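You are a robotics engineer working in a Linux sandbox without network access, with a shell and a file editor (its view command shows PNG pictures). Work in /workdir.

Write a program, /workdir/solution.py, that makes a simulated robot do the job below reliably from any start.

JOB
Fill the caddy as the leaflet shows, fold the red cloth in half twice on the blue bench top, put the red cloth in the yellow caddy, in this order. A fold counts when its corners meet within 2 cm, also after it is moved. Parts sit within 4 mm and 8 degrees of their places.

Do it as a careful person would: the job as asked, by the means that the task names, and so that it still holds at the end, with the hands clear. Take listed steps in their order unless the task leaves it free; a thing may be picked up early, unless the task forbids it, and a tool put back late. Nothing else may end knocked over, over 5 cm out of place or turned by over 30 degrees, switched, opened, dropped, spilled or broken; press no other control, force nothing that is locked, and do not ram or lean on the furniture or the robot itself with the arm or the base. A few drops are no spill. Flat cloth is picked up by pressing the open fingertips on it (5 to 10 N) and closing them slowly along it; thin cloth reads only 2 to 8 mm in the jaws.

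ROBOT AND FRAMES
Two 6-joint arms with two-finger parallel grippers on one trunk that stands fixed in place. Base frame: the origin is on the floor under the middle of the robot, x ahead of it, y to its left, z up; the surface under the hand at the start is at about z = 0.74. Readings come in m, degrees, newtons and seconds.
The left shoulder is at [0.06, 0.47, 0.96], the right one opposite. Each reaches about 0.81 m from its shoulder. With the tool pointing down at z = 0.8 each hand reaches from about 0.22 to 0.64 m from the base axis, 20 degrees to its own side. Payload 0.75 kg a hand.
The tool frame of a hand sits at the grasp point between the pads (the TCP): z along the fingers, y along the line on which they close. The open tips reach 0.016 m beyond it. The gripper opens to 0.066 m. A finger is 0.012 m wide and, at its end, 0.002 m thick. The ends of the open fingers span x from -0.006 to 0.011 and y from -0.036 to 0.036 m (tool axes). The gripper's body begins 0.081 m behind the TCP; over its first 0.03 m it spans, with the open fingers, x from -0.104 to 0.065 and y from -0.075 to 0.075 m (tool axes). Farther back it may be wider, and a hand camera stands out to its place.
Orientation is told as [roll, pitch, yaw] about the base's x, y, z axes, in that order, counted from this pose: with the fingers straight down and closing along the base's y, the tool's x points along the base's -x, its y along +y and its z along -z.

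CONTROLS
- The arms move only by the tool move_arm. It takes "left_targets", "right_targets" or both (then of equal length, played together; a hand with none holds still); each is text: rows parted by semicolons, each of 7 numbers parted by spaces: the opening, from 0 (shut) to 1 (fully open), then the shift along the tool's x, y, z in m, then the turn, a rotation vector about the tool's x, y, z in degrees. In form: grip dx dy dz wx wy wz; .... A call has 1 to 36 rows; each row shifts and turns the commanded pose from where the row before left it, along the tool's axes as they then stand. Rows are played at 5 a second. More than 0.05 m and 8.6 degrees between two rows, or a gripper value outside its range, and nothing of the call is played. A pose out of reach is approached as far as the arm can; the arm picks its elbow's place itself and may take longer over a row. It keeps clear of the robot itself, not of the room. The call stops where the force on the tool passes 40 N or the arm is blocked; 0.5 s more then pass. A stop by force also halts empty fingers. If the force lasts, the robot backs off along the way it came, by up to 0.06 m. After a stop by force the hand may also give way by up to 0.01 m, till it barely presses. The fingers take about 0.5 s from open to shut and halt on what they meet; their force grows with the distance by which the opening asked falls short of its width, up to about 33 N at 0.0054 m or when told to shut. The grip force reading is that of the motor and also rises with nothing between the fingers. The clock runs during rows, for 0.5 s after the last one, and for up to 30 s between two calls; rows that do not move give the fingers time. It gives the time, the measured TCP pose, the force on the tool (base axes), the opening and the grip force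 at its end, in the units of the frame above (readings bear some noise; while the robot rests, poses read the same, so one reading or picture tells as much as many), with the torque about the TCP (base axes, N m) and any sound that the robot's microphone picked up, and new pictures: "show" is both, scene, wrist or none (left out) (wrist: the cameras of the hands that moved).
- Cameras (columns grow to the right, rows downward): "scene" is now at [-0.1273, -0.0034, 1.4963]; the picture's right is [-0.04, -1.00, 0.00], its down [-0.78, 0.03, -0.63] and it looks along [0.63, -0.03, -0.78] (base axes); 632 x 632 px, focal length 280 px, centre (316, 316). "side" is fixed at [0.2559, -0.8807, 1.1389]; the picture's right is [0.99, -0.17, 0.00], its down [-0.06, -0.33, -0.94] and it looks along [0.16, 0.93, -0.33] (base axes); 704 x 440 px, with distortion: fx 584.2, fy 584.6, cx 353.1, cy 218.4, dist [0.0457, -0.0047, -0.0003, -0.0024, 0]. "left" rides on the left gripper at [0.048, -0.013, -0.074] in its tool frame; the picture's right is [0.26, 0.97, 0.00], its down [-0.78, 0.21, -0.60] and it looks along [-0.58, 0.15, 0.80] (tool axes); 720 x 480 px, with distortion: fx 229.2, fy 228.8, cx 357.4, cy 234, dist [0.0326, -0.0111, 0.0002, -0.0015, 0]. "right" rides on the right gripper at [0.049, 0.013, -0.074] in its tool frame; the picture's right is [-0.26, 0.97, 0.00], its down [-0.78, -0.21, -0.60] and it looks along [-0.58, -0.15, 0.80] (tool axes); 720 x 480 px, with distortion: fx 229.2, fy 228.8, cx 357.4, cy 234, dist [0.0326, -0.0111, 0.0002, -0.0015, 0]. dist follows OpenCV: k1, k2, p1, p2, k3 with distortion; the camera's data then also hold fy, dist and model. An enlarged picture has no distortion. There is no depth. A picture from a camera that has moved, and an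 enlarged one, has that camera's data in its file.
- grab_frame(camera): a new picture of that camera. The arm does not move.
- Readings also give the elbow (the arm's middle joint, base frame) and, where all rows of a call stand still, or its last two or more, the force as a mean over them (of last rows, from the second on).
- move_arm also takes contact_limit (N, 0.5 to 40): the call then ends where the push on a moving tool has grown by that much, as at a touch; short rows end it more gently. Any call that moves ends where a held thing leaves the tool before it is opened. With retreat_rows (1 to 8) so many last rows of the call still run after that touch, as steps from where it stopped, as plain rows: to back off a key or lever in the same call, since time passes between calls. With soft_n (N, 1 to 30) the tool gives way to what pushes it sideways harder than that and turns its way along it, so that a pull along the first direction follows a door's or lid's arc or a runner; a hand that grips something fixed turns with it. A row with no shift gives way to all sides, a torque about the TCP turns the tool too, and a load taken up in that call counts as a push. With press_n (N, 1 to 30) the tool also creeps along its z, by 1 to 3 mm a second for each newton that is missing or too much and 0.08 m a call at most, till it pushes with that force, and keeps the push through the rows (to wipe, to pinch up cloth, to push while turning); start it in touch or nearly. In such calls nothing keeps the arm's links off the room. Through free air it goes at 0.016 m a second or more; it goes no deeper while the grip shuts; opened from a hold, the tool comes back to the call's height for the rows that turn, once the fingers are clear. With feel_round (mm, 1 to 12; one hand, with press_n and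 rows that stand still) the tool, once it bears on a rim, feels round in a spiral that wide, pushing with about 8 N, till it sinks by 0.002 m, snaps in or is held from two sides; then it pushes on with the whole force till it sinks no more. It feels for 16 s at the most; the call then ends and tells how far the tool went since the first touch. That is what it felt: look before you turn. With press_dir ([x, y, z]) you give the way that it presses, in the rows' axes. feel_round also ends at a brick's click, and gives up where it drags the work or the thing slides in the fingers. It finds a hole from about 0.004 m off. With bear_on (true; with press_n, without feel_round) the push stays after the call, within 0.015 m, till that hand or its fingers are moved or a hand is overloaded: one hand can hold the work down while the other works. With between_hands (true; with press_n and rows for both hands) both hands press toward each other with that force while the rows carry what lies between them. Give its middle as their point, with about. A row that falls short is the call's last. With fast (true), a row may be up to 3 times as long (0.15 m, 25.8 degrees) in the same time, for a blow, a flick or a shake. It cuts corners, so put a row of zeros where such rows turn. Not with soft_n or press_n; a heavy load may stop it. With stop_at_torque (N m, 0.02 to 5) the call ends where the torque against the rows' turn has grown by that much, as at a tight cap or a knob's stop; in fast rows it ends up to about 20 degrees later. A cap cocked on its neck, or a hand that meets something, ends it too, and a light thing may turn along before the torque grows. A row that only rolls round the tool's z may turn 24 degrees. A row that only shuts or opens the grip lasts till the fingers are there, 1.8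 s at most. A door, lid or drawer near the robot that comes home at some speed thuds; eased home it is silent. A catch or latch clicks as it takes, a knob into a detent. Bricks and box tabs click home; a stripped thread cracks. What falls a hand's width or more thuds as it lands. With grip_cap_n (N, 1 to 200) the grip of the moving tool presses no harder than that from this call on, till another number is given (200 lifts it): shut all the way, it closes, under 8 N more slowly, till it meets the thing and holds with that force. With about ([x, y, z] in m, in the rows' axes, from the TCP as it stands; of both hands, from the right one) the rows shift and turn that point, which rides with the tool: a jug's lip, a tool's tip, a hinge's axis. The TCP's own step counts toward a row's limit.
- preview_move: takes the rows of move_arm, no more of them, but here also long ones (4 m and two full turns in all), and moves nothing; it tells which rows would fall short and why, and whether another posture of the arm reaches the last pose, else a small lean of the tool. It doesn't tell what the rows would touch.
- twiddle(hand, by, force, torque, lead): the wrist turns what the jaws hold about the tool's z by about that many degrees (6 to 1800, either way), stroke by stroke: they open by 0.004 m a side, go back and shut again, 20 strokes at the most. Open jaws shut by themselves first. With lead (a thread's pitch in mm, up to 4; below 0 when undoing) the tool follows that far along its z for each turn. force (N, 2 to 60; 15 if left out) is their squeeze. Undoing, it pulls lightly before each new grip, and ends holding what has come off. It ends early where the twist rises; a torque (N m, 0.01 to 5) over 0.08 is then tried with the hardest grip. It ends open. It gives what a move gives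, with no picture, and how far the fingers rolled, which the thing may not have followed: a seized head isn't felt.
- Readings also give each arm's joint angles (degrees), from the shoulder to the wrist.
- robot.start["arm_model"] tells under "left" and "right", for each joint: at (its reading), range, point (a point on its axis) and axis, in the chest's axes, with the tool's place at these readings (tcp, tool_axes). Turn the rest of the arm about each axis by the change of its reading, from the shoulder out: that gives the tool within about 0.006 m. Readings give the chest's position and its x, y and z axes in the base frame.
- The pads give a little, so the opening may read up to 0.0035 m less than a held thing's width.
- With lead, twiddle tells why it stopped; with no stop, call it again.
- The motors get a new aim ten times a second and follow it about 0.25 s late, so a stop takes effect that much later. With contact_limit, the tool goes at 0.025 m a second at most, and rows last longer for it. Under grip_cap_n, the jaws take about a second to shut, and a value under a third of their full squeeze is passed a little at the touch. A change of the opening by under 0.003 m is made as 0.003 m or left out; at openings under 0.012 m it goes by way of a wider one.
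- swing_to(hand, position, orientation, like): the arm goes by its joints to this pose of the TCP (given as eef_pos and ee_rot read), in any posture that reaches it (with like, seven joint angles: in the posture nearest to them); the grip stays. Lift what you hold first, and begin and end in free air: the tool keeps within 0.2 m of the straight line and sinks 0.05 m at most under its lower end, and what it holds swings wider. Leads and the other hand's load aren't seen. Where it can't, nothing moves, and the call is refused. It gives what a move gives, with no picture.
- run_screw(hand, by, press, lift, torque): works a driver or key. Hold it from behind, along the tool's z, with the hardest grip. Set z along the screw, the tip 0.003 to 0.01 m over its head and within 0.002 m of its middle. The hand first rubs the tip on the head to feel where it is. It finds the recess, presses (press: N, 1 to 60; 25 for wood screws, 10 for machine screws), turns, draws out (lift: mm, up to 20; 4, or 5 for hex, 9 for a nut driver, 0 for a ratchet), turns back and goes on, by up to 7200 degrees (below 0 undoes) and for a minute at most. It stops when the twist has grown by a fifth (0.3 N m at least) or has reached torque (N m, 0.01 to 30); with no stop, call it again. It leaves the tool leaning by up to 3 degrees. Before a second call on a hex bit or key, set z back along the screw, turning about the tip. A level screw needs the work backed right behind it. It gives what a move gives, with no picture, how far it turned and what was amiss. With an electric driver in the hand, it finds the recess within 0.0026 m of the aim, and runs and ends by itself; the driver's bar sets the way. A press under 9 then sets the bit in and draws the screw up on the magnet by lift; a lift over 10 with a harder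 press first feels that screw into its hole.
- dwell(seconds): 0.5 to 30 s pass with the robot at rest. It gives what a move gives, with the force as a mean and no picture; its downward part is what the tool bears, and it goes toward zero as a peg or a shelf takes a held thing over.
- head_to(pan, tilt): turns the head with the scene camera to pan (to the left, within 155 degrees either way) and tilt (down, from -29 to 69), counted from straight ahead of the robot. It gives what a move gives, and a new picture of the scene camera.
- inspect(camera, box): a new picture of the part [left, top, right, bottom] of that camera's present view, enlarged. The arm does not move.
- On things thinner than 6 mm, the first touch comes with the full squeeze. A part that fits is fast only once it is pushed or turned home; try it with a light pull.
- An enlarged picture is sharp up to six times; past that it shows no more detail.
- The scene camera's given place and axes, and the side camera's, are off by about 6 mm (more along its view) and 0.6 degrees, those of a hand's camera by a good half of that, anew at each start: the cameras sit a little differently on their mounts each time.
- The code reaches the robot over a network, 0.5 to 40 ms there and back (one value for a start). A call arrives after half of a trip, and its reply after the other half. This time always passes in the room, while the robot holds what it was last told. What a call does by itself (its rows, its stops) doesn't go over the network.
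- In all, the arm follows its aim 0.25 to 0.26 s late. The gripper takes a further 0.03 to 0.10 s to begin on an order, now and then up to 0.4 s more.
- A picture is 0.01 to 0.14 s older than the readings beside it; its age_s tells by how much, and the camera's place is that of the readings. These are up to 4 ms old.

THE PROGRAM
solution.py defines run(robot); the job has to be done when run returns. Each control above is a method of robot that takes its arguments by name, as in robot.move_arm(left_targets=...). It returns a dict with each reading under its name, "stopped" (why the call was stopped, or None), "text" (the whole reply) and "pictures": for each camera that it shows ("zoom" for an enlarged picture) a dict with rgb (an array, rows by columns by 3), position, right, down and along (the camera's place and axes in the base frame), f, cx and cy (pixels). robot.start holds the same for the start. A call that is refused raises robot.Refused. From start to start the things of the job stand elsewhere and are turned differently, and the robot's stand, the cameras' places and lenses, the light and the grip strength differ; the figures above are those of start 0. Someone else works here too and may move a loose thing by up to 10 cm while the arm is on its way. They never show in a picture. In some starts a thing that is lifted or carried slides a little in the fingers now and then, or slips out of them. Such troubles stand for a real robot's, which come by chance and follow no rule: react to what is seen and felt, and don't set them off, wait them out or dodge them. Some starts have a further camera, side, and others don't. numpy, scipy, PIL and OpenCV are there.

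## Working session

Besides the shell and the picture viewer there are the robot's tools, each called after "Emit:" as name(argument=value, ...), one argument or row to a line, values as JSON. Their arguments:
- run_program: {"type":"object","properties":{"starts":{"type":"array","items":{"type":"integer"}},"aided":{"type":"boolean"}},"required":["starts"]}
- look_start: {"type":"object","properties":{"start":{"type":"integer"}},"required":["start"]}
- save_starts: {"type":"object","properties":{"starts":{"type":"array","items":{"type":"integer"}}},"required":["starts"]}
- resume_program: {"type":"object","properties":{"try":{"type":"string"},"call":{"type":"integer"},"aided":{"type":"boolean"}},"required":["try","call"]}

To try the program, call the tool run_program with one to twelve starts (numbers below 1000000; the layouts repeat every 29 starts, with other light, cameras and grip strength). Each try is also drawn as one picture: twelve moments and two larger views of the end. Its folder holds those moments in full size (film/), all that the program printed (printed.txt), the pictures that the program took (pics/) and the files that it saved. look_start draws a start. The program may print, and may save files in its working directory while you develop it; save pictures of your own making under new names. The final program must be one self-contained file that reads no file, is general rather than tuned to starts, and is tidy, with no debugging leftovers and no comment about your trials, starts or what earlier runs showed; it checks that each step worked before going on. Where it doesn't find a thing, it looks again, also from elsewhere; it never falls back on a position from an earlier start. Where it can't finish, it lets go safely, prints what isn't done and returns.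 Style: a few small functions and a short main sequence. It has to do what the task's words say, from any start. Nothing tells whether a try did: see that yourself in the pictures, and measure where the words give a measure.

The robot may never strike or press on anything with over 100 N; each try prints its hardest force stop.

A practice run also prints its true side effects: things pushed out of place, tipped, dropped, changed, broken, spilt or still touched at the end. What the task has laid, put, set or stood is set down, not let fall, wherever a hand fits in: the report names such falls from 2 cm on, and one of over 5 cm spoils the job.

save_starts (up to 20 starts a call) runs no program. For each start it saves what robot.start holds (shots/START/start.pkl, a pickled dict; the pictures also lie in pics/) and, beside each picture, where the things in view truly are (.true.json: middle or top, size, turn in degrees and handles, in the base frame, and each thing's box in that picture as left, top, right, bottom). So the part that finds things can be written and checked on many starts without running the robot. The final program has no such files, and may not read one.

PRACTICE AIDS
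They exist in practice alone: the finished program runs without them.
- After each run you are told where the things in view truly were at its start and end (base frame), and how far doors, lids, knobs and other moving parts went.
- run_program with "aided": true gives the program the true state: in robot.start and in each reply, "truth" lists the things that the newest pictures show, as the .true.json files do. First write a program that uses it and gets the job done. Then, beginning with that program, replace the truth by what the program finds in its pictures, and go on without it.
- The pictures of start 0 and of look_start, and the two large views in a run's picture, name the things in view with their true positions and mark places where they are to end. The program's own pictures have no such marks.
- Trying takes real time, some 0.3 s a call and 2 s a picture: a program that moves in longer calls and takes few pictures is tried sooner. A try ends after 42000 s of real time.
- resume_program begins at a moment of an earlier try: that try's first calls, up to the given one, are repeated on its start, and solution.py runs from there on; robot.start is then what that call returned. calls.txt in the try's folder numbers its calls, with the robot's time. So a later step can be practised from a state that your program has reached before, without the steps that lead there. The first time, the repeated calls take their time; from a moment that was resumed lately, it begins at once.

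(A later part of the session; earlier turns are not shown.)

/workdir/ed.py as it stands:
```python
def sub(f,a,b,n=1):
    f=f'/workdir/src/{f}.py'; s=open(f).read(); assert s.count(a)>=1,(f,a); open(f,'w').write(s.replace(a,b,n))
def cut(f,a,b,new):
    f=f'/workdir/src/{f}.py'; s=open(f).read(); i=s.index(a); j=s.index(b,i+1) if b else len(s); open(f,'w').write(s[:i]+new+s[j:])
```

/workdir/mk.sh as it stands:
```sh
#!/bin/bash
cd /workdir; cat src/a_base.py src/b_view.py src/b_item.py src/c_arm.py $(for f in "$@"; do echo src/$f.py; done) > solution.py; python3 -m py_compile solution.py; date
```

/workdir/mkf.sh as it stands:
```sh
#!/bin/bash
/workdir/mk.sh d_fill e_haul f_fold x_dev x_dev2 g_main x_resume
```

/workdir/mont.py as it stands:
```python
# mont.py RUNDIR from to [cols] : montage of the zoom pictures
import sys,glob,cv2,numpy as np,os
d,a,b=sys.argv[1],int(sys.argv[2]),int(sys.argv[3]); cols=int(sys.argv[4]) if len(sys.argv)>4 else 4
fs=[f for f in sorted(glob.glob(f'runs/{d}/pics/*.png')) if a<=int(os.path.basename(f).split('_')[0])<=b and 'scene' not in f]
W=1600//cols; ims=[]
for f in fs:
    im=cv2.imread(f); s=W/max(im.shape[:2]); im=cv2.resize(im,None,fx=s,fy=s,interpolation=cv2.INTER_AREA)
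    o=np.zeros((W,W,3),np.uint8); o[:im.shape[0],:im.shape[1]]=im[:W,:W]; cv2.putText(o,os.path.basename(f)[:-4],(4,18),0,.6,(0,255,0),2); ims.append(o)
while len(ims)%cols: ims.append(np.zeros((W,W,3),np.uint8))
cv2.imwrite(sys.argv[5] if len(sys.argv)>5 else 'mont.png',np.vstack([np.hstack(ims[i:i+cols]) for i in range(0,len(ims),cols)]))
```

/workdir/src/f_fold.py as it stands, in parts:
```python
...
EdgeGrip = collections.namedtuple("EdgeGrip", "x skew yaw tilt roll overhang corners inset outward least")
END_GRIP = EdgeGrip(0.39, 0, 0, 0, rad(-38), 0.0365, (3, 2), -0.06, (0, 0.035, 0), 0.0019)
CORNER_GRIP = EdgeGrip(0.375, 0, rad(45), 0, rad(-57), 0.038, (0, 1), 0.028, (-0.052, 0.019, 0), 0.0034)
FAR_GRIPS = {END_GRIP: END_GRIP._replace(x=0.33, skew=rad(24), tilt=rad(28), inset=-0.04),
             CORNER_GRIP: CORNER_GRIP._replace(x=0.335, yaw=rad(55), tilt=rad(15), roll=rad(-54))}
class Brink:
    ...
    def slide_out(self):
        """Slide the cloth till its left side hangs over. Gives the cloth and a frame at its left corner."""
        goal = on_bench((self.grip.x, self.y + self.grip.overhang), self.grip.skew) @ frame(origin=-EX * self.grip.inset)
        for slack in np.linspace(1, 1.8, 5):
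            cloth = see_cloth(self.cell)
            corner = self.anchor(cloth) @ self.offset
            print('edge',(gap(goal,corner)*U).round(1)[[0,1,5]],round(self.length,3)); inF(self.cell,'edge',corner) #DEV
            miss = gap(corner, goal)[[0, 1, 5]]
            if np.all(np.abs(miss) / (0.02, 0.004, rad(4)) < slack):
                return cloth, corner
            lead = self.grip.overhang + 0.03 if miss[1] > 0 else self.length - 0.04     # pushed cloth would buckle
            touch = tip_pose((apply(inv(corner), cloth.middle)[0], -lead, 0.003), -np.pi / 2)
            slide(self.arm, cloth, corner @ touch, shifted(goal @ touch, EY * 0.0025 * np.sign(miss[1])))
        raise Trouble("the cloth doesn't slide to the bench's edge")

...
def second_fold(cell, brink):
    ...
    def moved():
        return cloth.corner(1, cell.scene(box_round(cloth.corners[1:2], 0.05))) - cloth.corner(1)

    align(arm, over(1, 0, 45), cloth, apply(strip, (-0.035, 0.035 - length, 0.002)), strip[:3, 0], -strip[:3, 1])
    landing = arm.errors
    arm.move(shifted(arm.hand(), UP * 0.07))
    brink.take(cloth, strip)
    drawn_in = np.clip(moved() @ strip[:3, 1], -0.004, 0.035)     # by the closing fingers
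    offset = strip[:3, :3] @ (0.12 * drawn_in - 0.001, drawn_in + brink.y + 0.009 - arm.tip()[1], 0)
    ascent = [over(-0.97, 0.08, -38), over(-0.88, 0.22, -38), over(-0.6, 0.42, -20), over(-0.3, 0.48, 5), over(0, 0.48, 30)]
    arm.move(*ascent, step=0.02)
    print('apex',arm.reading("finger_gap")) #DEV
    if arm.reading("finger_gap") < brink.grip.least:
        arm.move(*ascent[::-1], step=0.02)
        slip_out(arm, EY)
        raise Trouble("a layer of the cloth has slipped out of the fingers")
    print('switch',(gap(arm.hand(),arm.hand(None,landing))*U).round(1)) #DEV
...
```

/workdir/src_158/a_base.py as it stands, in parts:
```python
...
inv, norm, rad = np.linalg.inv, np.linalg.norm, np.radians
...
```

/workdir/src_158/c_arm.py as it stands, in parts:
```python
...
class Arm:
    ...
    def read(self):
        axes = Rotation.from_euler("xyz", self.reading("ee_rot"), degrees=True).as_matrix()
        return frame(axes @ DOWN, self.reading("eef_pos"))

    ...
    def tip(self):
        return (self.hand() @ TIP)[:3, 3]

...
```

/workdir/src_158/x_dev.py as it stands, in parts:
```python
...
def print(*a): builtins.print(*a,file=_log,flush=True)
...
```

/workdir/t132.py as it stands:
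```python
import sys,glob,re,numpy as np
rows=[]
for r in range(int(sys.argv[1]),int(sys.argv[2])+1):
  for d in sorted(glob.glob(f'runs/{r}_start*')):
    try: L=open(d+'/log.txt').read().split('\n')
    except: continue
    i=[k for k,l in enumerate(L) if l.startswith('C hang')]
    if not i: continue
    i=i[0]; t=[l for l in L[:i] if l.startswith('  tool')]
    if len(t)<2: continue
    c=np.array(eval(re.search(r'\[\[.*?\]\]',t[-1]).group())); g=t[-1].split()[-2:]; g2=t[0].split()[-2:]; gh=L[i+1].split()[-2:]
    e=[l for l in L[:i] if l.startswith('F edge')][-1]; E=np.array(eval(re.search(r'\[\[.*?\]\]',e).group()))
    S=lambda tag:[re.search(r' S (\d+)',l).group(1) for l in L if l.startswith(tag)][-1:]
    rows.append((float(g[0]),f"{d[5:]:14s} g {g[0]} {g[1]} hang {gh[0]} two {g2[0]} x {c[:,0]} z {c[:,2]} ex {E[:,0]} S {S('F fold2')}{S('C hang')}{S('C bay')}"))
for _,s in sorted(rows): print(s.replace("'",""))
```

```bash
cd /workdir; python3 t132.py 167 167;  python3 t128.py 167 167; python3 t121.py 167 | sed -n '1p;4p'; sed -n '/SAVE fill/,$p' runs/167_start417/log.txt | grep -v "^  seen\|^felt\|^sight" | cut -c1-170 | head -70
```

```text
167_start410   g 0.0039 33.1 hang 0.0037 two 0.0028 x [-7 -2 -5 -5] z [-32 -21 -33 -29] ex [4 5 8 0] S [12][12][10]
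167_start416   g 0.0039 30.5 hang 0.0037 two 0.0027 x [ 2  2 -4  0] z [-46 -39 -45 -40] ex [ 9 11  5  5] S [14][8][9]
167_start424   g 0.0039 32.7 hang 0.0039 two 0.0029 x [12 13 11 10] z [-35 -31 -40 -34] ex [-3 -1 -4 -8] S [15][10][11]
167_start409   g 0.004 23.4 hang 0.0038 two 0.0029 x [5 6 6 8] z [-51 -41 -54 -49] ex [ 2  0  2 -7] S [13][12][14]
167_start419   g 0.004 32.9 hang 0.004 two 0.0028 x [6 0 1 3] z [-42 -33 -45 -37] ex [3 7 9 0] S [13][12][14]
167_start407   g 0.0041 33.2 hang 0.0041 two 0.0026 x [10  7  7 12] z [-34 -25 -38 -29] ex [-4  0  4 -5] S [14][13][14]
167_start417   g 0.0041 33.3 hang 0.0038 two 0.0027 x [-19   6   0 -20] z [-24 -37 -44 -16] ex [ 5 18  3  2] S [19][34][38]
167_start406   g 0.0043 31.2 hang 0.0041 two 0.0025 x [5 2 5 8] z [-28 -23 -37 -26] ex [ 6  6 11 -1] S [15][15][12]
167_start413   g 0.0043 33.4 hang 0.0041 two 0.0029 x [2 8 0 4] z [-38 -31 -38 -32] ex [4 7 1 1] S [10][10][10]
167_start418   g 0.0043 33.0 hang 0.004 two 0.0025 x [-1 -6 -5 -1] z [-36 -23 -35 -34] ex [ 3  4 13  3] S [13][14][12]
167_start425   g 0.0047 24.2 hang 0.0043 two 0.0027 x [1 3 3 3] z [-34 -22 -35 -34] ex [ 4  2 10 -1] S [14][13][14]
167_start412   g 0.0146 31.3 hang 0.0143 two 0.0031 x [13 12 13 13] z [-45 -16 -41 -44] ex [-4 -5  3 -6] S [14][32][14]
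name brink drawn_x drawn_y clipped seen tab offx offy dx dy dx0 dy0 shy shz rel e0 e3
167/413 579 0 0 0 0 23 -1 4 -2 2 -2 -2 0 4 3 -21 -7
167/407 728 0 0 0 -1 18 -1 4 2 4 3 0 1 7 0 -13 -2
167/416 735 0 0 0 0 25 -1 2 -5 5 -4 3 2 7 2 -21 -8
167/409 734 0 0 0 0 20 -1 3 -3 2 -2 -2 1 6 0 -14 -1
167/419 778 0 0 0 0 20 -1 2 -3 4 -2 2 2 6 0 -14 -1
167/406 731 1 1 0 0 21 -1 3 0 6 0 3 2 7 0 -16 -5
167/425 628 0 2 1 -3 20 -1 6 0 -3 1 -9 0 4 0 -18 -7
167/418 524 0 3 3 -3 26 -1 5 4 0 5 -4 3 6 4 -19 -8
167/410 925 2 8 5 7 13 -4 9 2 -1 6 -10 -1 2 -11 -18 -8
167/412 531 3 16 15 14 31 1 18 4 10 3 -8 1 2 5 -28 -12
167/424 720 4 22 19 19 37 1 23 -5 2 -6 -20 1 6 0 -30 -12
167/417 732 4 28 22 21 31 2 27 -10 5 -12 -22 0 4 0 -30 -12
F2 [ 1.6 -3.1  6.2  0.   0.   0.   6.6 -8.5  1.8  2.   0.7  3.4] sd [5.2 3.8 2.5 0.  0.  0.  4.4 1.3 0.4 6.7 3.9 0.6] 13.8
in [ 1.2 -5.2  5.9  0.   0.   0.   4.8 -8.3  1.5 -2.2 -1.3  4.2] sd [10.2  3.1  1.7  0.   0.   0.   3.5  1.6  0.6 11.5  4.2  1.6] 13.9
SAVE fill 393.2
over 186 0.6
C see 394.6 [218, 400, 1] rel [[22, -382, 1], [320, -373, 0], [299, 8, 0]] S 492 pairs 299 298 0.743 1.0 
C see 395.7 [218, 400, 1] rel [[22, -382, 1], [320, -373, 0], [299, 8, 0]] S 492 pairs 299 298 0.743 1.0 
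ridges [11, 0] [ True False] [217, 239, 535, 515]
slid l t 405.8 [0.47  0.344 0.757] [ 1.  -2.4 -0.6 -0.2  0.  -0.2] F [-10.3, 3.2, 9.2] gap 0.0659 0.0
C see 410.6 [248, 413, 1] rel [[-5, -381, 1], [294, -392, 0], [294, -9, 0]] S 490 pairs 294 299 0.743 1.0 
ridges [4, 0] [False False] [247, 242, 539, 540]
align [-1, 0, 0]
astray l 3
astray r -2
land [(2.9, -0.4, -0.5), (2.4, 2.3, -0.3)]
STOP 438.7 stopped in row 2 (right hand): the held thing left the tool; the commanded pose is now the [([0.395, 0.0297, 0.7567], [7.0, 9.5, 1.1])]
FIRM [(0.0027, 4.3)]
Q | t6 3 [22, 15] =-4 g19 | t10 1 [21, 20] =0 g27
drawn [27, 16]
kinks 0
L hang left [11, 25, -128] [32, 13, -117] right [-5, -1, -130] [21, -11, -123] pairs 26 29 bend [0.45, 0.46]
L down left [131, 25, -8] [130, 16, -6] right [129, -2, -9] [129, -10, -8] pairs 9 8 bend [0.13, 0.43]
C see 472.4 [462, 395, 1] rel [[2, -382, 0], [4, -390, 1], [0, -10, 2]] S 390 pairs 10 8 0.767 0.52 
SAVE fold1 473.2
C see 474.2 [462, 395, 1] rel [[2, -382, 0], [4, -390, 1], [0, -10, 2]] S 390 pairs 10 8 0.767 0.52 
brink 0.7318
C see 505.1 [462, 395, 1] rel [[2, -382, 0], [4, -390, 1], [0, -10, 2]] S 390 pairs 10 8 0.767 0.52 
edge [  13.3 -375.1    0.7] 0.389
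F edge [[-1, 2, 1], [-1, -8, 3], [-3, -380, 1], [-1, -388, 2]] d [1, 381] S 390 0.0659
slid l t 522.5 [0.386 0.701 0.756] [ 6.  -0.6 -3.1  0.2 -0.2 -0.2] F [-4.7, -7.1, 9.4] gap 0.0659 0.0
C see 527.9 [450, 757, -30] rel [[-8, -366, 31], [-7, -375, 32], [-1, 3, 18]] S 378 pairs 18 9 0.759 0.51 
edge [ 0.8  3.9 -0.9] 0.389
F edge [[-1, -15, -30], [-2, -12, -12], [-3, -381, 1], [-2, -390, 2]] d [1, 372] S 378 0.0659
align [-5, 0, 0]
align [0, 0, 0]
under l t 544.9 [0.393 0.73  0.748] [ 0.6  0.6  1.  -0.2 -0.   0. ] F [0.0, -0.6, -5.7] gap 0.0659 0.2
shut l t 547.9 [0.394 0.746 0.764] [ 1.   0.   4.   0.2  0.1 -0. ] F [-4.8, -7.7, 4.1] gap 0.0027 33.1
F shut [[-14, -11, 9], [-7, -11, 38], [1, -354, 1], [2, -362, 2]] d [-12, 347] S 353 0.0027
  tool [[-45, 21, -14], [-60, -245, 202], [-61, -251, 206], [-52, 4, -37]] 0.0027 33.1
apex 0.0027
switch [-1.4 -3.  -3.3  0.   0.3  0.1]
offset [2, 27, 0]
drift 22 [4, 49, 0] 0.389
F mid [[1, -319, 64], [-10, -363, 53], [1, -354, 1], [2, -363, 2]] d [-6, 17] S 76 0.0027
drift 22 [4, 49, 0] 0.389
drift 22 [4, 49, 0] 0.389
drift 22 [4, 48, 0] 0.389
drift 22 [4, 48, 0] 0.389
laid l t 557.3 [0.392 0.452 0.766] [ 0.4  0.3 -0.5  0.1  0.2 -0. ] F [-6.8, 4.2, 4.8] gap 0.0027 33.1
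F laid [[-1, -307, 32], [-24, -353, 11], [-3, -357, 1], [-2, -366, 2]] d [-10, 31] S 66 0.0027
F fold2 [[-8, -360, 4], [-17, -354, 4], [-2, -358, 1], [-2, -366, 2]] d [-11, 5] S 19 0.0262
C see 565.0 [437, 412, 4] rel [[6, 2, -3], [6, -6, -2], [-9, 6, 0]] S 19 pairs 11 8 0.773 0.26 
SAVE fold 565.8
over 185 0.6
goal [ 0.385 -0.125] [np.int64(0), np.int64(0), np.int64(29)]
haul right 0.3 19 [-0.037  0.122  0.029] [0. 0.] [ 0.385 -0.125] 0
calib right 149 [-0.6 -1.1 -0.3 -0.  -0.3  0. ]
wall r t 576.0 [ 0.365 -0.374  0.767] [-1.5 -0.6 -1.8 -0.1 -0.  -0.2] F [4.6, 1.7, 10.2] gap 0.0038 33.1
hauled r t 588.0 [ 0.347 -0.005  0.771] [-0.8 -2.4  1.9 -0.2  0.3  1.9] F [-6.9, -14.4, -1.6] gap 0.0038 32.3
caddy [ 0.392 -0.123] 3.0 off plan [7. 2. 3.] seen [-0. -0.  1.] [[1, 0, 0, 0], [0, -1, 0, 0], [0, -1, 0, 0], [0, 0, 0, 0], [1, 0, 0, 0], [1, 0, 0, 0], [1, 0, 0, 0]]
fingers left 1.0 [ 0.   0.9  4.5 -0.2  0.   0.1]
calib left 173 [ 4.7  3.1  3.3 -0.7  0.6 -0.1]
calib left 133 [ 1.4  2.6  0.2  0.   0.4 -0.4]
calib left 178 [-1.7 -1.1 -0.9  0.4  0.1  0. ]
calib left 159 [-0.7 -1.5  0.6  0.2 -0.4 -0.2]
C see 611.8 [437, 412, 4] rel [[6, 2, -3], [6, -6, -2], [-9, 6, 0]] S 19 pairs 11 8 0.773 0.26 
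slid l t 624.4 [0.417 0.502 0.762] [-2.7  1.   1.1 -0.   1.   0.2] F [7.9, 1.3, 12.2] gap 0.0659 0.0
SAVE turned 629.0
C see 630.1 [346, 589, 4] rel [[-3, -4, -3], [-4, 5, -1], [12, -6, 0]] S 19 pairs 13 9 0.773 0.26 
brink 0.732
C see 652.4 [346, 589, 4] rel [[-3, -4, -3], [-4, 5, -1], [12, -6, 0]] S 19 pairs 13 9 0.773 0.26 
edge [  -8.9 -172.6    5.1] 0.181
F edge [[7, -10, 4], [19, -17, 4], [4, -13, 1], [4, -4, 3]] d [9, -4] S 19 0.0656
```

```bash
cd /workdir && cat > t133.py <<'E'
import re,glob,sys,numpy as np,json
np.set_printoptions(precision=2,suppress=True,linewidth=200)
R=[];names=[]
for f in sorted(sum((glob.glob(f'runs/{r}_start*/log.txt') for r in range(int(sys.argv[1]),int(sys.argv[2])+1) if r!=165),[])):
    L=open(f).read().split('\n')
    I=[i for i,l in enumerate(L) if l.startswith('F fold2')]
    if not I: continue
    L=L[:I[0]+1]
    def last(p): return [l for l in L if l.startswith(p)][-1]
    def arr(l): return np.array(eval(re.search(r'(\[\[.*?\]\])',l)[1]),float)
    e,s,t=(arr(last(p)) for p in ('F edge','F shut','  tool'))
    m=np.array(re.search(r'\[(.*?)\]',last('edge'))[1].split(),float)
    ln=float(last('edge').split()[-1])*1e3
    b=float(last('brink').split()[1])*1e3
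    tb=np.linalg.norm(t[[0,3],1:],axis=1)
    R.append([b,m[1],m[2],ln,36.5+m[1]+e[2,1]+382,36.5+m[1]+e[3,1]+382,e[0,2],e[1,2],(s-e)[2:,1].mean(),s[0,1]-s[2,1]-382,s[1,1]-s[3,1]-382,e[1,0]-e[0,0],float(last('apex').split()[1])*1e4]); names.append(f[5:-8].replace('_start','/'))
R=np.array(R)
print('brink missy missa len oh0 oh3 e0 e3 drawn s0 s3 dx apex')
for i in np.argsort(R[:,4]): print(names[i],*R[i].round().astype(int))
E
python3 t133.py 162 167
```

```text
brink missy missa len oh0 oh3 e0 e3 drawn s0 s3 dx apex
162/353 729 -4 -3 388 30 22 -14 -2 0 -7 -6 -1 22
162/365 731 -3 -2 389 30 22 -14 -2 2 -6 -4 -1 23
167/425 628 0 0 390 31 23 -18 -7 2 -6 -4 3 27
167/407 728 -3 0 389 31 22 -13 -2 0 -6 -4 -2 23
164/405 623 2 0 394 32 22 -27 -8 1 -5 -4 -2 25
164/381 925 -3 -3 387 33 26 -19 -8 6 -16 -14 1 25
164/393 631 -4 0 389 33 25 -12 -1 1 -5 -4 -1 22
164/383 528 -2 -1 390 33 22 -16 -5 1 -6 -5 0 26
167/409 734 -2 0 390 33 24 -14 -1 0 -5 -3 4 25
162/346 741 -1 -1 389 34 25 -18 -7 0 -6 -5 -2 22
164/385 783 -3 0 387 34 27 -13 -1 1 -6 -4 2 25
167/419 778 -3 -1 389 34 25 -14 -1 0 -4 -4 3 25
167/410 925 -3 -1 386 34 28 -18 -8 8 -18 -21 -2 25
166/1022 577 0 -1 391 34 22 -22 -6 4 -5 -5 -1 25
167/406 731 2 -1 391 34 26 -16 -5 1 -6 -4 2 22
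166/1080 573 -1 0 390 36 26 -15 -3 1 -4 -3 0 23
167/413 579 2 0 390 36 25 -21 -7 0 -4 -4 1 23
162/350 735 -1 0 392 36 26 -16 -3 2 -6 -3 4 23
166/1051 578 1 0 391 36 25 -19 -5 2 -6 -4 6 25
164/386 629 0 1 390 37 28 -17 -5 4 -5 -5 4 25
164/391 633 0 -1 389 37 28 -19 -7 0 -5 -3 -4 23
164/399 630 0 0 390 37 28 -17 -6 4 -6 -3 7 26
162/344 728 -1 -2 387 37 30 -20 -9 0 -8 -8 -2 22
166/1092 626 0 0 391 37 24 -15 -3 0 -4 -3 3 26
162/355 578 1 0 390 38 28 -22 -7 24 -27 -21 0 27
162/363 632 -3 0 390 38 28 -12 -1 1 -3 -4 0 24
164/397 678 0 1 388 38 31 -17 -7 0 -4 -3 -2 23
164/384 566 2 0 390 38 28 -23 -8 32 -29 -23 -1 25
167/418 524 0 1 388 39 31 -19 -8 3 -5 -6 3 25
162/340 579 0 0 388 39 30 -20 -8 0 -5 -4 -2 25
164/396 624 -3 -1 386 40 32 -16 -6 18 -22 -16 -3 24
167/412 531 3 0 387 40 32 -28 -12 16 -34 -14 1 27
162/369 566 0 -1 389 40 30 -20 -7 0 -4 -3 0 23
166/1034 619 2 0 389 40 31 -21 -9 0 -5 -3 4 26
167/416 735 1 0 387 40 32 -21 -8 0 -5 -5 1 23
164/389 530 4 0 391 40 28 -28 -8 18 -30 -16 -1 29
162/342 628 0 0 390 40 30 -18 -5 2 -7 -5 0 25
162/372 746 0 0 385 41 35 -19 -7 0 -4 -3 4 23
166/1027 529 -1 0 387 41 33 -21 -9 1 -5 -3 -2 25
162/367 627 0 -1 390 41 29 -21 -7 16 -12 -13 -3 25
167/417 732 4 -1 389 41 32 -30 -12 28 -39 -31 -1 27
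166/1063 633 6 -1 390 44 33 -32 -10 14 -30 -8 2 30
166/1056 528 4 1 391 44 33 -27 -7 23 -21 -16 4 24
167/424 720 5 0 388 44 36 -30 -12 22 -33 -14 2 27
```

```bash
cd /workdir && sed -i 's/^    e,s,t=(arr/    if not any(l.startswith("apex") for l in L): continue\n    e,s,t=(arr/' t133.py; python3 t133.py 148 161 | sort -k7,7n | awk 'NR<16 || NR>66'; grep -l "haven't got all\|has slipped out of the fingers; " runs/1[3-6]*/log.txt runs/158*/printed.txt runs/147*/printed.txt 2>/dev/null
```

```text
brink missy missa len oh0 oh3 e0 e3 drawn s0 s3 dx apex
150/319 738 -4 0 394 24 11 -9 2 1 -6 -2 1 18
150/328 639 -3 -1 395 24 13 -11 0 2 -4 -2 2 25
157/358 735 -2 -1 395 26 14 -11 1 0 -7 -2 9 22
154/348 734 0 0 394 30 17 -13 0 0 -7 -2 6 24
150/325 537 -5 -3 393 31 19 -10 1 2 -7 -4 0 24
153/332 781 -5 -1 394 34 20 -12 1 2 -6 -2 3 24
154/339 691 2 1 393 31 20 -26 -8 0 -5 -2 1 26
154/343 723 -4 -1 393 35 20 -13 1 6 -9 -5 5 24
154/178 921 -5 -3 391 32 21 -13 -3 2 -12 -8 2 24
157/353 729 -2 0 392 34 21 -14 -1 1 -4 -4 5 24
150/320 729 0 0 390 33 22 -12 0 2 -5 -3 4 23
153/333 631 0 -1 392 33 22 -17 -5 4 -6 -5 5 26
153/336 737 2 0 393 32 22 -15 -3 0 -4 -3 5 24
153/338 614 -4 0 393 35 22 -12 0 6 -8 -5 7 24
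runs/147_start314/printed.txt
```

```bash
cd /workdir && python3 - <<'E'
from ed import *
sub('f_fold',"rad(-38), 0.0365,","rad(-38), 0.0325,")
sub('f_fold',"tilt=rad(28), inset=-0.04)","tilt=rad(28), overhang=0.036, inset=-0.04)")
sub('f_fold',"(0.02, 0.004, rad(4))","(0.02, 0.0035, rad(4))")
sub('f_fold',"np.linspace(1, 1.8, 5)","np.linspace(1, 2, 6)")
sub('f_fold',"drawn_in + brink.y + 0.009 - arm.tip()[1]","drawn_in + brink.y + 0.0085 - arm.tip()[1]")
E
./mkf.sh; python3 sm.py 167 | sed -E 's/\{[^}]*\}//g' | cut -c1-250; grep -n "STOP" runs/167_start410/log.txt | cut -c1-200; sed -n '/SAVE turned/,/SAVE put_away/p' runs/167_start412/log.txt | grep -v "^  seen\|^felt\|^sight" | cut -c1-170 | head -20; ls runs/167_start412/pics | grep png | tail -52 | head -30 | tr '\n' ' '
```

```text
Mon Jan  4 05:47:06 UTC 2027
406 L0 ~th2 ~ma1 FILL@382  Q-1/1 f1:9/15 d[-1,5] f2:15 1h turn:14 prepat:12 in:13 bay:13 2h bay:12 The job is done.
407 L1 %sp+ ~th1 ~ma2 FILL@364   Q9/6 f1:9/13 d[2,4] f2:14 2h turn:13 prepat:13 in:13 bay:13 3h bay:14 The job is done.
409 L3  <ped in row 5 (left hand): the held thing left > ~th2 ~ma1 FILL@426  Q4/3 f1:11/14 d[-3,1] f2:13 2h turn:12 prepat:11 in:11 bay:11 2h bay:14 The job is done.
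410 L4 ~pu0 ~th2 ~ma0 FILL@422 1h Q2/4 f1:10/13 d[2,-1] f2:12 5h turn:11  prepat:11 in:11 bay:11 4h bay:10 The job is done.
412 L6 %th+ ~ma1 FILL@367  Q-3/1 f1:10/13 d[4,11] f2:14 1h turn:16 prepat:30 in:13 bay:13 2h bay:14 The job is done.
413 L7 %gr+ FILL@316   Q1/4 f1:12/10 d[-3,2] f2:10 2h turn:11 prepat:10 in:10 bay:10 1h bay:10 The job is done.
416 L10 ~th0 ~ma1 FILL@374 Q-4/-4 f1:12/9 d[-5,5] f2:14 1h turn:15 prepat:10 in:10 bay:10 1h bay:9 The job is done.
417 L11 %sp+ ~th0 ~ma1 FILL@393  Q-4/0 f1:10/8 d[-11,5] f2:19 1h turn:19 prepat:38 in:38 bay:38 1h bay:38 The job is done.
418 L12 %re+ %th- FILL@359   Q-3/2 f1:10/13 d[4,0] f2:13 1h turn:13 prepat:10 in:11 bay:11 1h bay:12 The job is done.
419 L13 %sp+ <fingers missed the thermometer> ~th1 %th+ ~ma1 FILL@396  Q3/4 f1:12/14 d[-3,3] f2:13 2h turn:13 prepat:11 in:13 bay:13 3h bay:14 The job is done.
424 L18 %sp+ ~th1 ~ma1 FILL@395  Q11/4 f1:10/9 d[-5,2] f2:15 1h turn:23 prepat:12 in:11 bay:11 1h bay:11 The job is done.
425 L19 %gr+ ~ma1 FILL@348  Q1/5 f1:11/14 d[0,-3] f2:14 6h turn:13 prepat:9 in:12 bay:12 3h bay:14 The job is done.
459:STOP 823.3 stopped in row 3 (left hand): the force on the tool passed its limit at 40 N (the readings [([0.332, 0.9386, 0.7379], [-0.8, -5.7, 1.7])]
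SAVE turned 584.0
C see 585.0 [345, 376, 11] rel [[5, 9, -10], [-4, 13, -8], [-2, -1, -6]] S 16 pairs 6 10 0.77 0.28 
brink 0.5315
C see 616.2 [345, 376, 11] rel [[5, 9, -10], [-4, 13, -8], [-2, -1, -6]] S 16 pairs 6 10 0.77 0.28 
edge [  -4.7 -178.3    5.5] 0.193
F edge [[1, -15, 11], [-1, -16, 5], [7, -7, 1], [-2, -2, 3]] d [-3, -11] S 16 0.066
slid l t 630.6 [0.431 0.497 0.759] [ 2.5 -4.7 -0.2 -0.  -0.8  0.3] F [-9.4, -5.1, 20.0] gap 0.066 0.0
C see 635.6 [336, 559, 7] rel [[7, -7, -34], [-2, -5, -35], [-1, -2, -5]] S 35 pairs 5 9 0.771 0.25 
edge [-6.6  1.5  0.8] 0.193
F edge [[-4, -12, 7], [-5, -14, 2], [3, -19, -27], [-6, -17, -28]] d [-3, 5] S 35 0.066
align [-1, 0, 0]
under l t 644.8 [0.374 0.544 0.736] [ 0.1 -1.4 -0.4 -0.6  0.   0. ] F [-4.2, -2.8, -6.4] gap 0.066 0.1
shut l t 648.4 [0.363 0.548 0.759] [-0.7 -1.7  1.6  0.   0.1 -0.4] F [4.6, 4.7, -3.8] gap 0.0146 31.3
F shut [[-2, -20, 41], [-2, -20, 39], [9, -30, 12], [-7, -15, 24]] d [-3, 3] S 33 0.0146
  tool [[13, -8, -45], [12, 9, -16], [13, 11, -41], [13, -6, -44]] 0.0146 31.3
C hang 652.5 [454, 420, 286] rel [[0, 2, -32], [-10, 11, -10], [0, 0, -3]] S 32 pairs 3 26 1.026 0.12 
  tool [[15, -10, -43], [14, 7, -15], [14, 8, -41], [15, -8, -40]] 0.0143 30.8
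over 137 0.7
C over 659.2 [390, -182, 256] rel [[9, -15, -30], [-4, 4, -18], [0, -1, -3]] S 35 pairs 3 26 0.996 0.12 ('inF', [113, -145], [[232, -131], [141, -104], [46, -173], [177, 
laid l t 664.2 [ 0.309 -0.061  0.773] [ 0.1  3.  -0.8 -0.1 -0.1 -0.2] F [5.7, -8.1, 3.4] gap 0.0143 30.3
553_zoom.png 555_zoom.png 557_zoom.png 559_zoom.png 561_scene.png 562_zoom.png 565_left.png 574_scene.png 575_zoom.png 576_scene.png 577_zoom.png 604_scene.png 605_zoom.png 608_left.png 621_scene.png 622_zoom.png 626_zoom.png 633_zoom.png 635_zoom.png 636_scene.png 637_zoom.png 639_zoom.png 641_zoom.png 644_zoom.png 649_zoom.png 653_zoom.png 654_scene.png 655_zoom.png 657_scene.png 658_zoom.png 
```

```bash
cd /workdir && python3 mont.py 167_start412 600 658 4; sed -n 450,475p runs/167_start410/log.txt | cut -c1-200; grep -n -B3 -A8 "held thing left" runs/167_start409/log.txt | cut -c1-200 | head -50
```

```text
  seen [[9, 9], [6, 5], [3, 3], [15, 13]] box-own [-192, 145] [-118, -47] size [153, 187] 16
sight left 38 101 [ 2.8  4.5 -7.8  0.  -0.2  0.2] True
felt [-0. -1.] [0, 0, -2] [5.6, 3.9, 10.8]
slid l t 803.7 [0.42  0.685 0.76 ] [-0.1  1.9 -1.1 -0.1  0.4  1. ] F [8.7, 6.9, 9.7] gap 0.0655 0.1
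SAVE turned 809.0
C see 810.0 [352, 769, 6] rel [[3, -8, -5], [-6, -2, -3], [0, -5, -2]] S 11 pairs 5 11 0.773 0.27 
  seen [[3, 0], [5, 9], [20, 23], [16, 17]] box-own [-6, 3] [8, -176] size [162, 180] 5
brink 0.9249
felt [-0. -1.] [-1, 1, -2] [1.5, -5.8, 12.9]
STOP 823.3 stopped in row 3 (left hand): the force on the tool passed its limit at 40 N (the readings [([0.332, 0.9386, 0.7379], [-0.8, -5.7, 1.7])]
felt [-1. -0.] [0, 8, 0] [-0.8, -5.7, 1.7]
felt [-1. -0.] [1, 0, -1] [4.5, 14.1, -9.4]
C see 834.4 [352, 769, 6] rel [[3, -8, -5], [-6, -2, -3], [0, -5, -2]] S 11 pairs 5 11 0.773 0.27 
  seen [[3, 0], [6, 8], [17, 19], [16, 17]] box-own [-6, 3] [8, -176] size [157, 181] 6
edge [  39.4 -191.5    5.1] 0.187
F edge [[5, -3, 6], [5, -8, 4], [7, -11, 1], [-1, -4, 3]] d [2, 2] S 11 0.066
sight left 46 102 [ 2.1  2.7  4.8  0.2 -0.1  0.5] True
felt [-0. -1.] [5, 3, 4] [-3.8, -2.4, 17.2]
felt [-0. -1.] [-1, 0, 3] [3.2, 2.4, 16.3]
felt [-0. -1.] [4, 3, 2] [-0.1, 1.6, 11.0]
slid l t 854.6 [0.389 0.889 0.761] [ 2.1 -6.3  1.5 -0.6 -0.1 -0. ] F [-8.6, -15.4, 11.1] gap 0.0659 0.1
C see 860.5 [304, 951, 6] rel [[3, -9, -7], [-6, -1, -7], [0, -4, -2]] S 12 pairs 4 12 0.774 0.27 
  seen [[2, -4], [8, 8], [11, 14], [14, 17]] box-own [-4, 4] [-14, -172] size [156, 175] -1
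edge [-6.7 -5.4 -2.3] 0.187
F edge [[4, -6, 6], [4, -10, 4], [7, -15, -1], [-2, -7, -1]] d [1, 3] S 12 0.066
sight left 31 95 [ 0.3  2.3  2.2  0.2 -0.   0.4] True
173-plan left [ 0.44 -0.1   0.74] [ 44. -40. 300.] 
174-take thermometer left 0.88 [-4.9  2.  -0.   0.  -0.   0. ]
175-shut l t 232.4 [0.634 0.049 0.86 ] [-1.  -2.3  0.1  0.2  0.1 -0.9] F [-18.8, 13.4, 0.9] gap 0.0147 21.5
176:STOP 234.4 stopped in row 5 (left hand): the held thing left the tool; the commanded pose is now the  [([0.6305, 0.0409, 0.9248], [-2.6, 1.9, -1.2])]
177-opened l t 235.7 [0.634 0.053 0.915] [ 0.1  0.   0.1 -0.   0.   0. ] F [-3.6, 2.0, 0.2] gap 0.0153 0.1
178:stopped in row 5 (left hand): the held thing left the tool; the commanded pose is now the measured one; trying again
179-over 229 0.6
180-cand thermometer 0.003 0.54 [0.64  0.05  0.745] [-0.002  0.001  1.   ]
181-cand thermometer 0.06 0.55 [0.645 0.051 0.742] [-0.023 -0.004  1.   ]
182-cand thermometer 0.003 0.21 [0.611 0.249 0.74 ] [-0.001 -0.     1.   ]
183-cand thermometer 0.06 0.21 [0.612 0.242 0.74 ] [-0.017  0.057  0.998]
184-cand thermometer 0.003 0.24 [ 0.357 -0.189  0.745] [ 0.002 -0.002  1.   ]
185-cand thermometer 0.06 0.23 [ 0.361 -0.194  0.742] [-0.015  0.038  0.999]
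186-cand thermometer 0.003 0.08 [ 0.747 -0.901  0.745] [-0.002  0.002  1.   ]
--
333-felt [-0. -1.] [0, 2, 2] [2.5, 4.6, 18.3]
334-astray r 0
335-land [(2.8, -0.5, -0.6), (-0.2, 1.4, -0.0)]
336:STOP 474.3 stopped in row 10 (left hand): the held thing left the tool; the commanded pose is now the [([0.4023, 0.415, 0.7589], [1.8, 0.1, 7.3])]
337-Q | t6 14 [24, 14] =4 g21 | t20 1 [18, 20] =3 g25
338-drawn [32, 15]
339-kinks 0
340-L hang left [12, 27, -127] [37, 13, -112] right [11, 0, -131] [42, -11, -118] pairs 32 35 bend [0.46, 0.36]
341-L down left [120, 26, -8] [125, 15, -7] right [119, -6, -10] [128, -15, -8] pairs 12 13 bend [0.17, 0.26]
342-C see 498.8 [460, 417, 1] rel [[-3, -382, 0], [6, -392, 2], [5, -10, 1]] S 392 pairs 11 14 0.758 0.54 
343-  seen [[9, 4], [9, 3], [1, 1], [3, -1]] box-own [-133, -10] [-127, -7] size [136, 374] 1
344-SAVE fold1 499.6
```

View /workdir/mont.png

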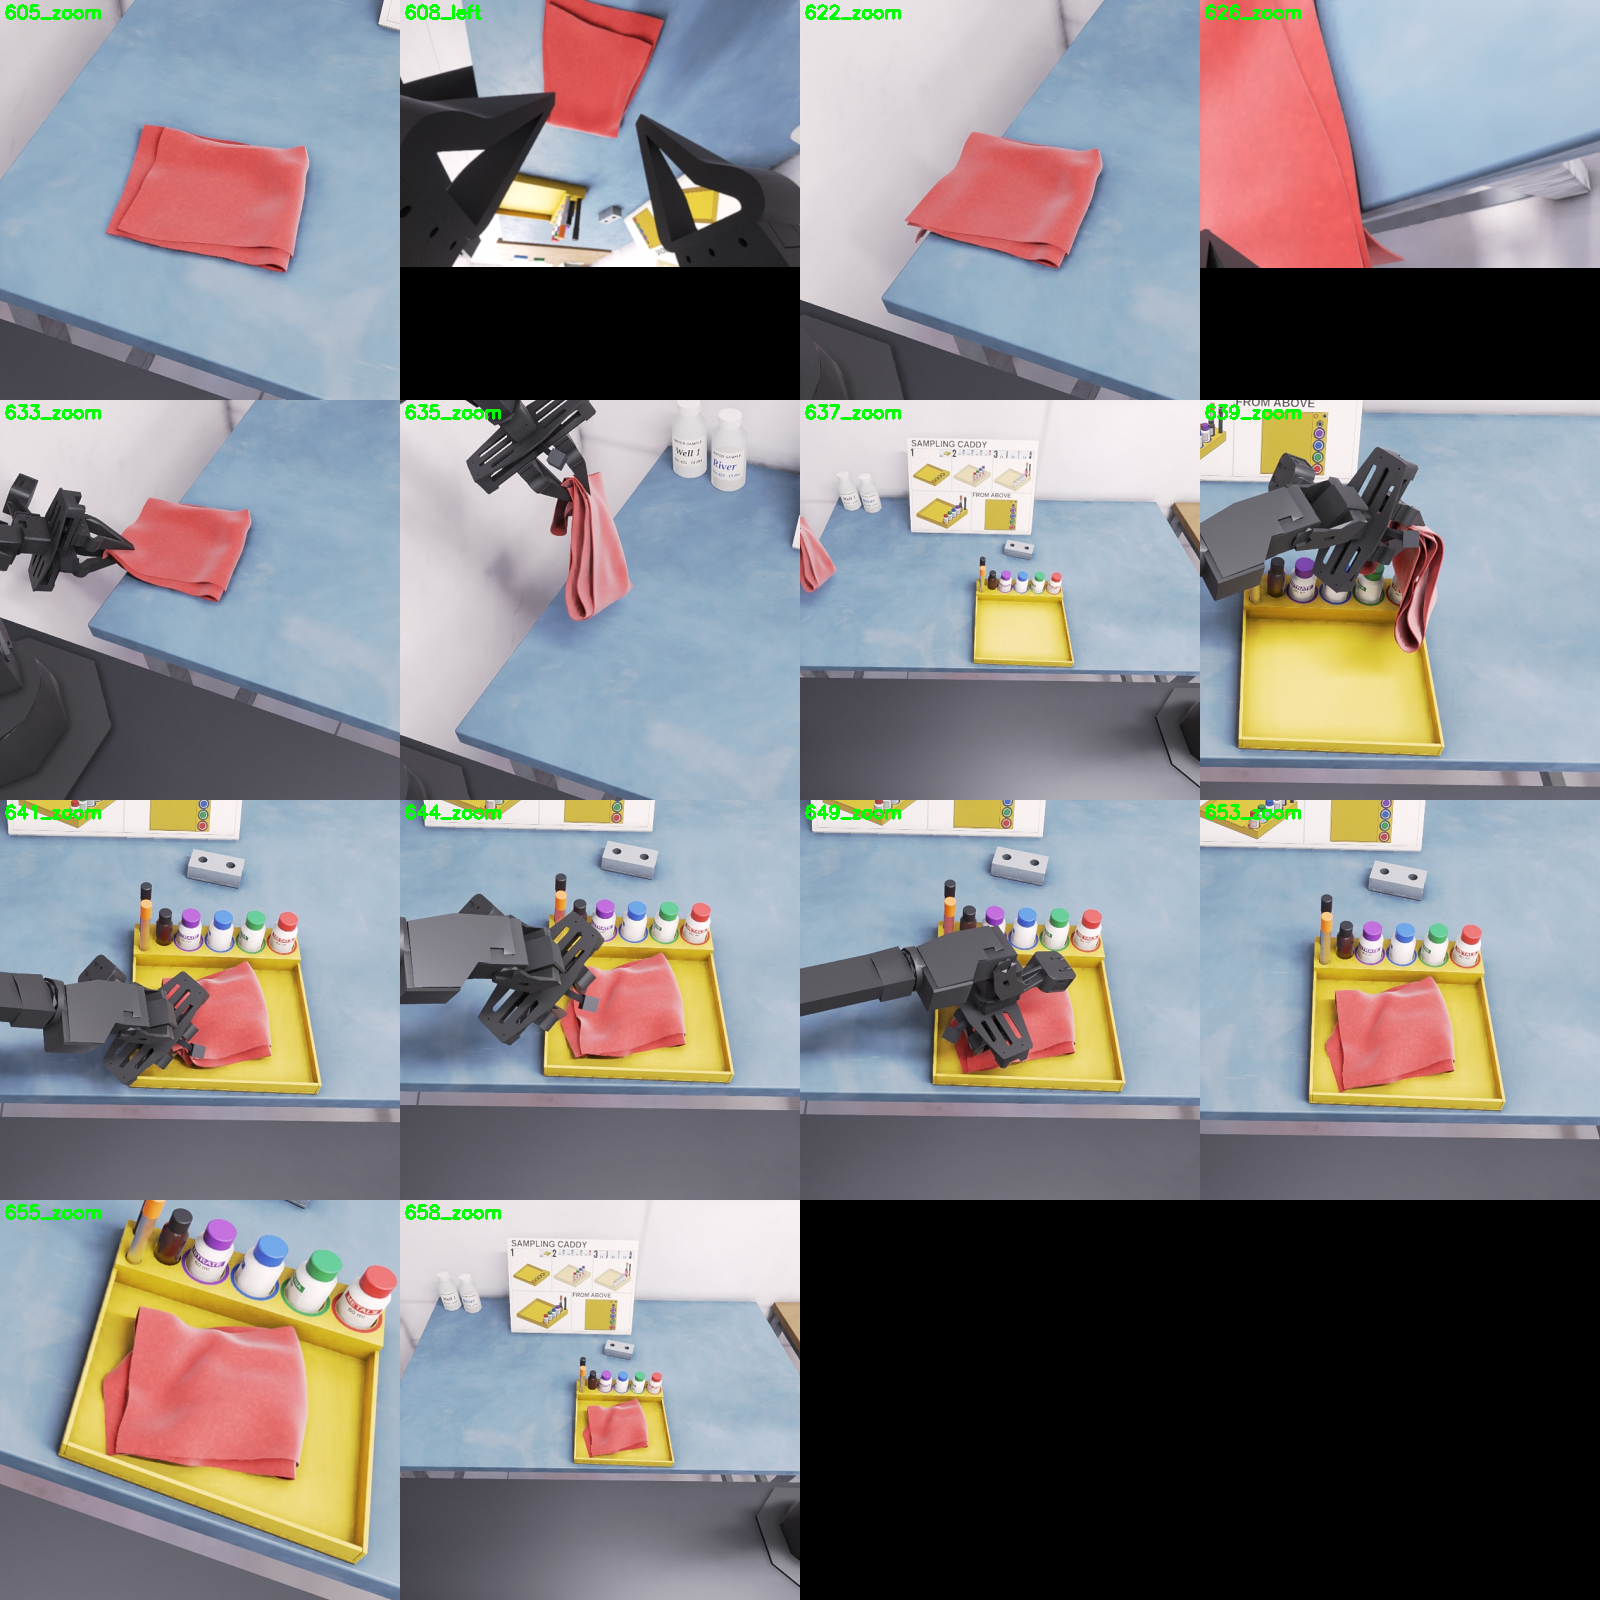

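```bash
cd /workdir && python3 - <<'E'
from ed import *
sub('f_fold',"rad(-57), 0.038,","rad(-57), 0.0365,")
sub('f_fold',"brink.y + 0.0085 -","brink.y + 0.009 -")
E
./mkf.sh
```

```text
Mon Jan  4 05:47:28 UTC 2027
```

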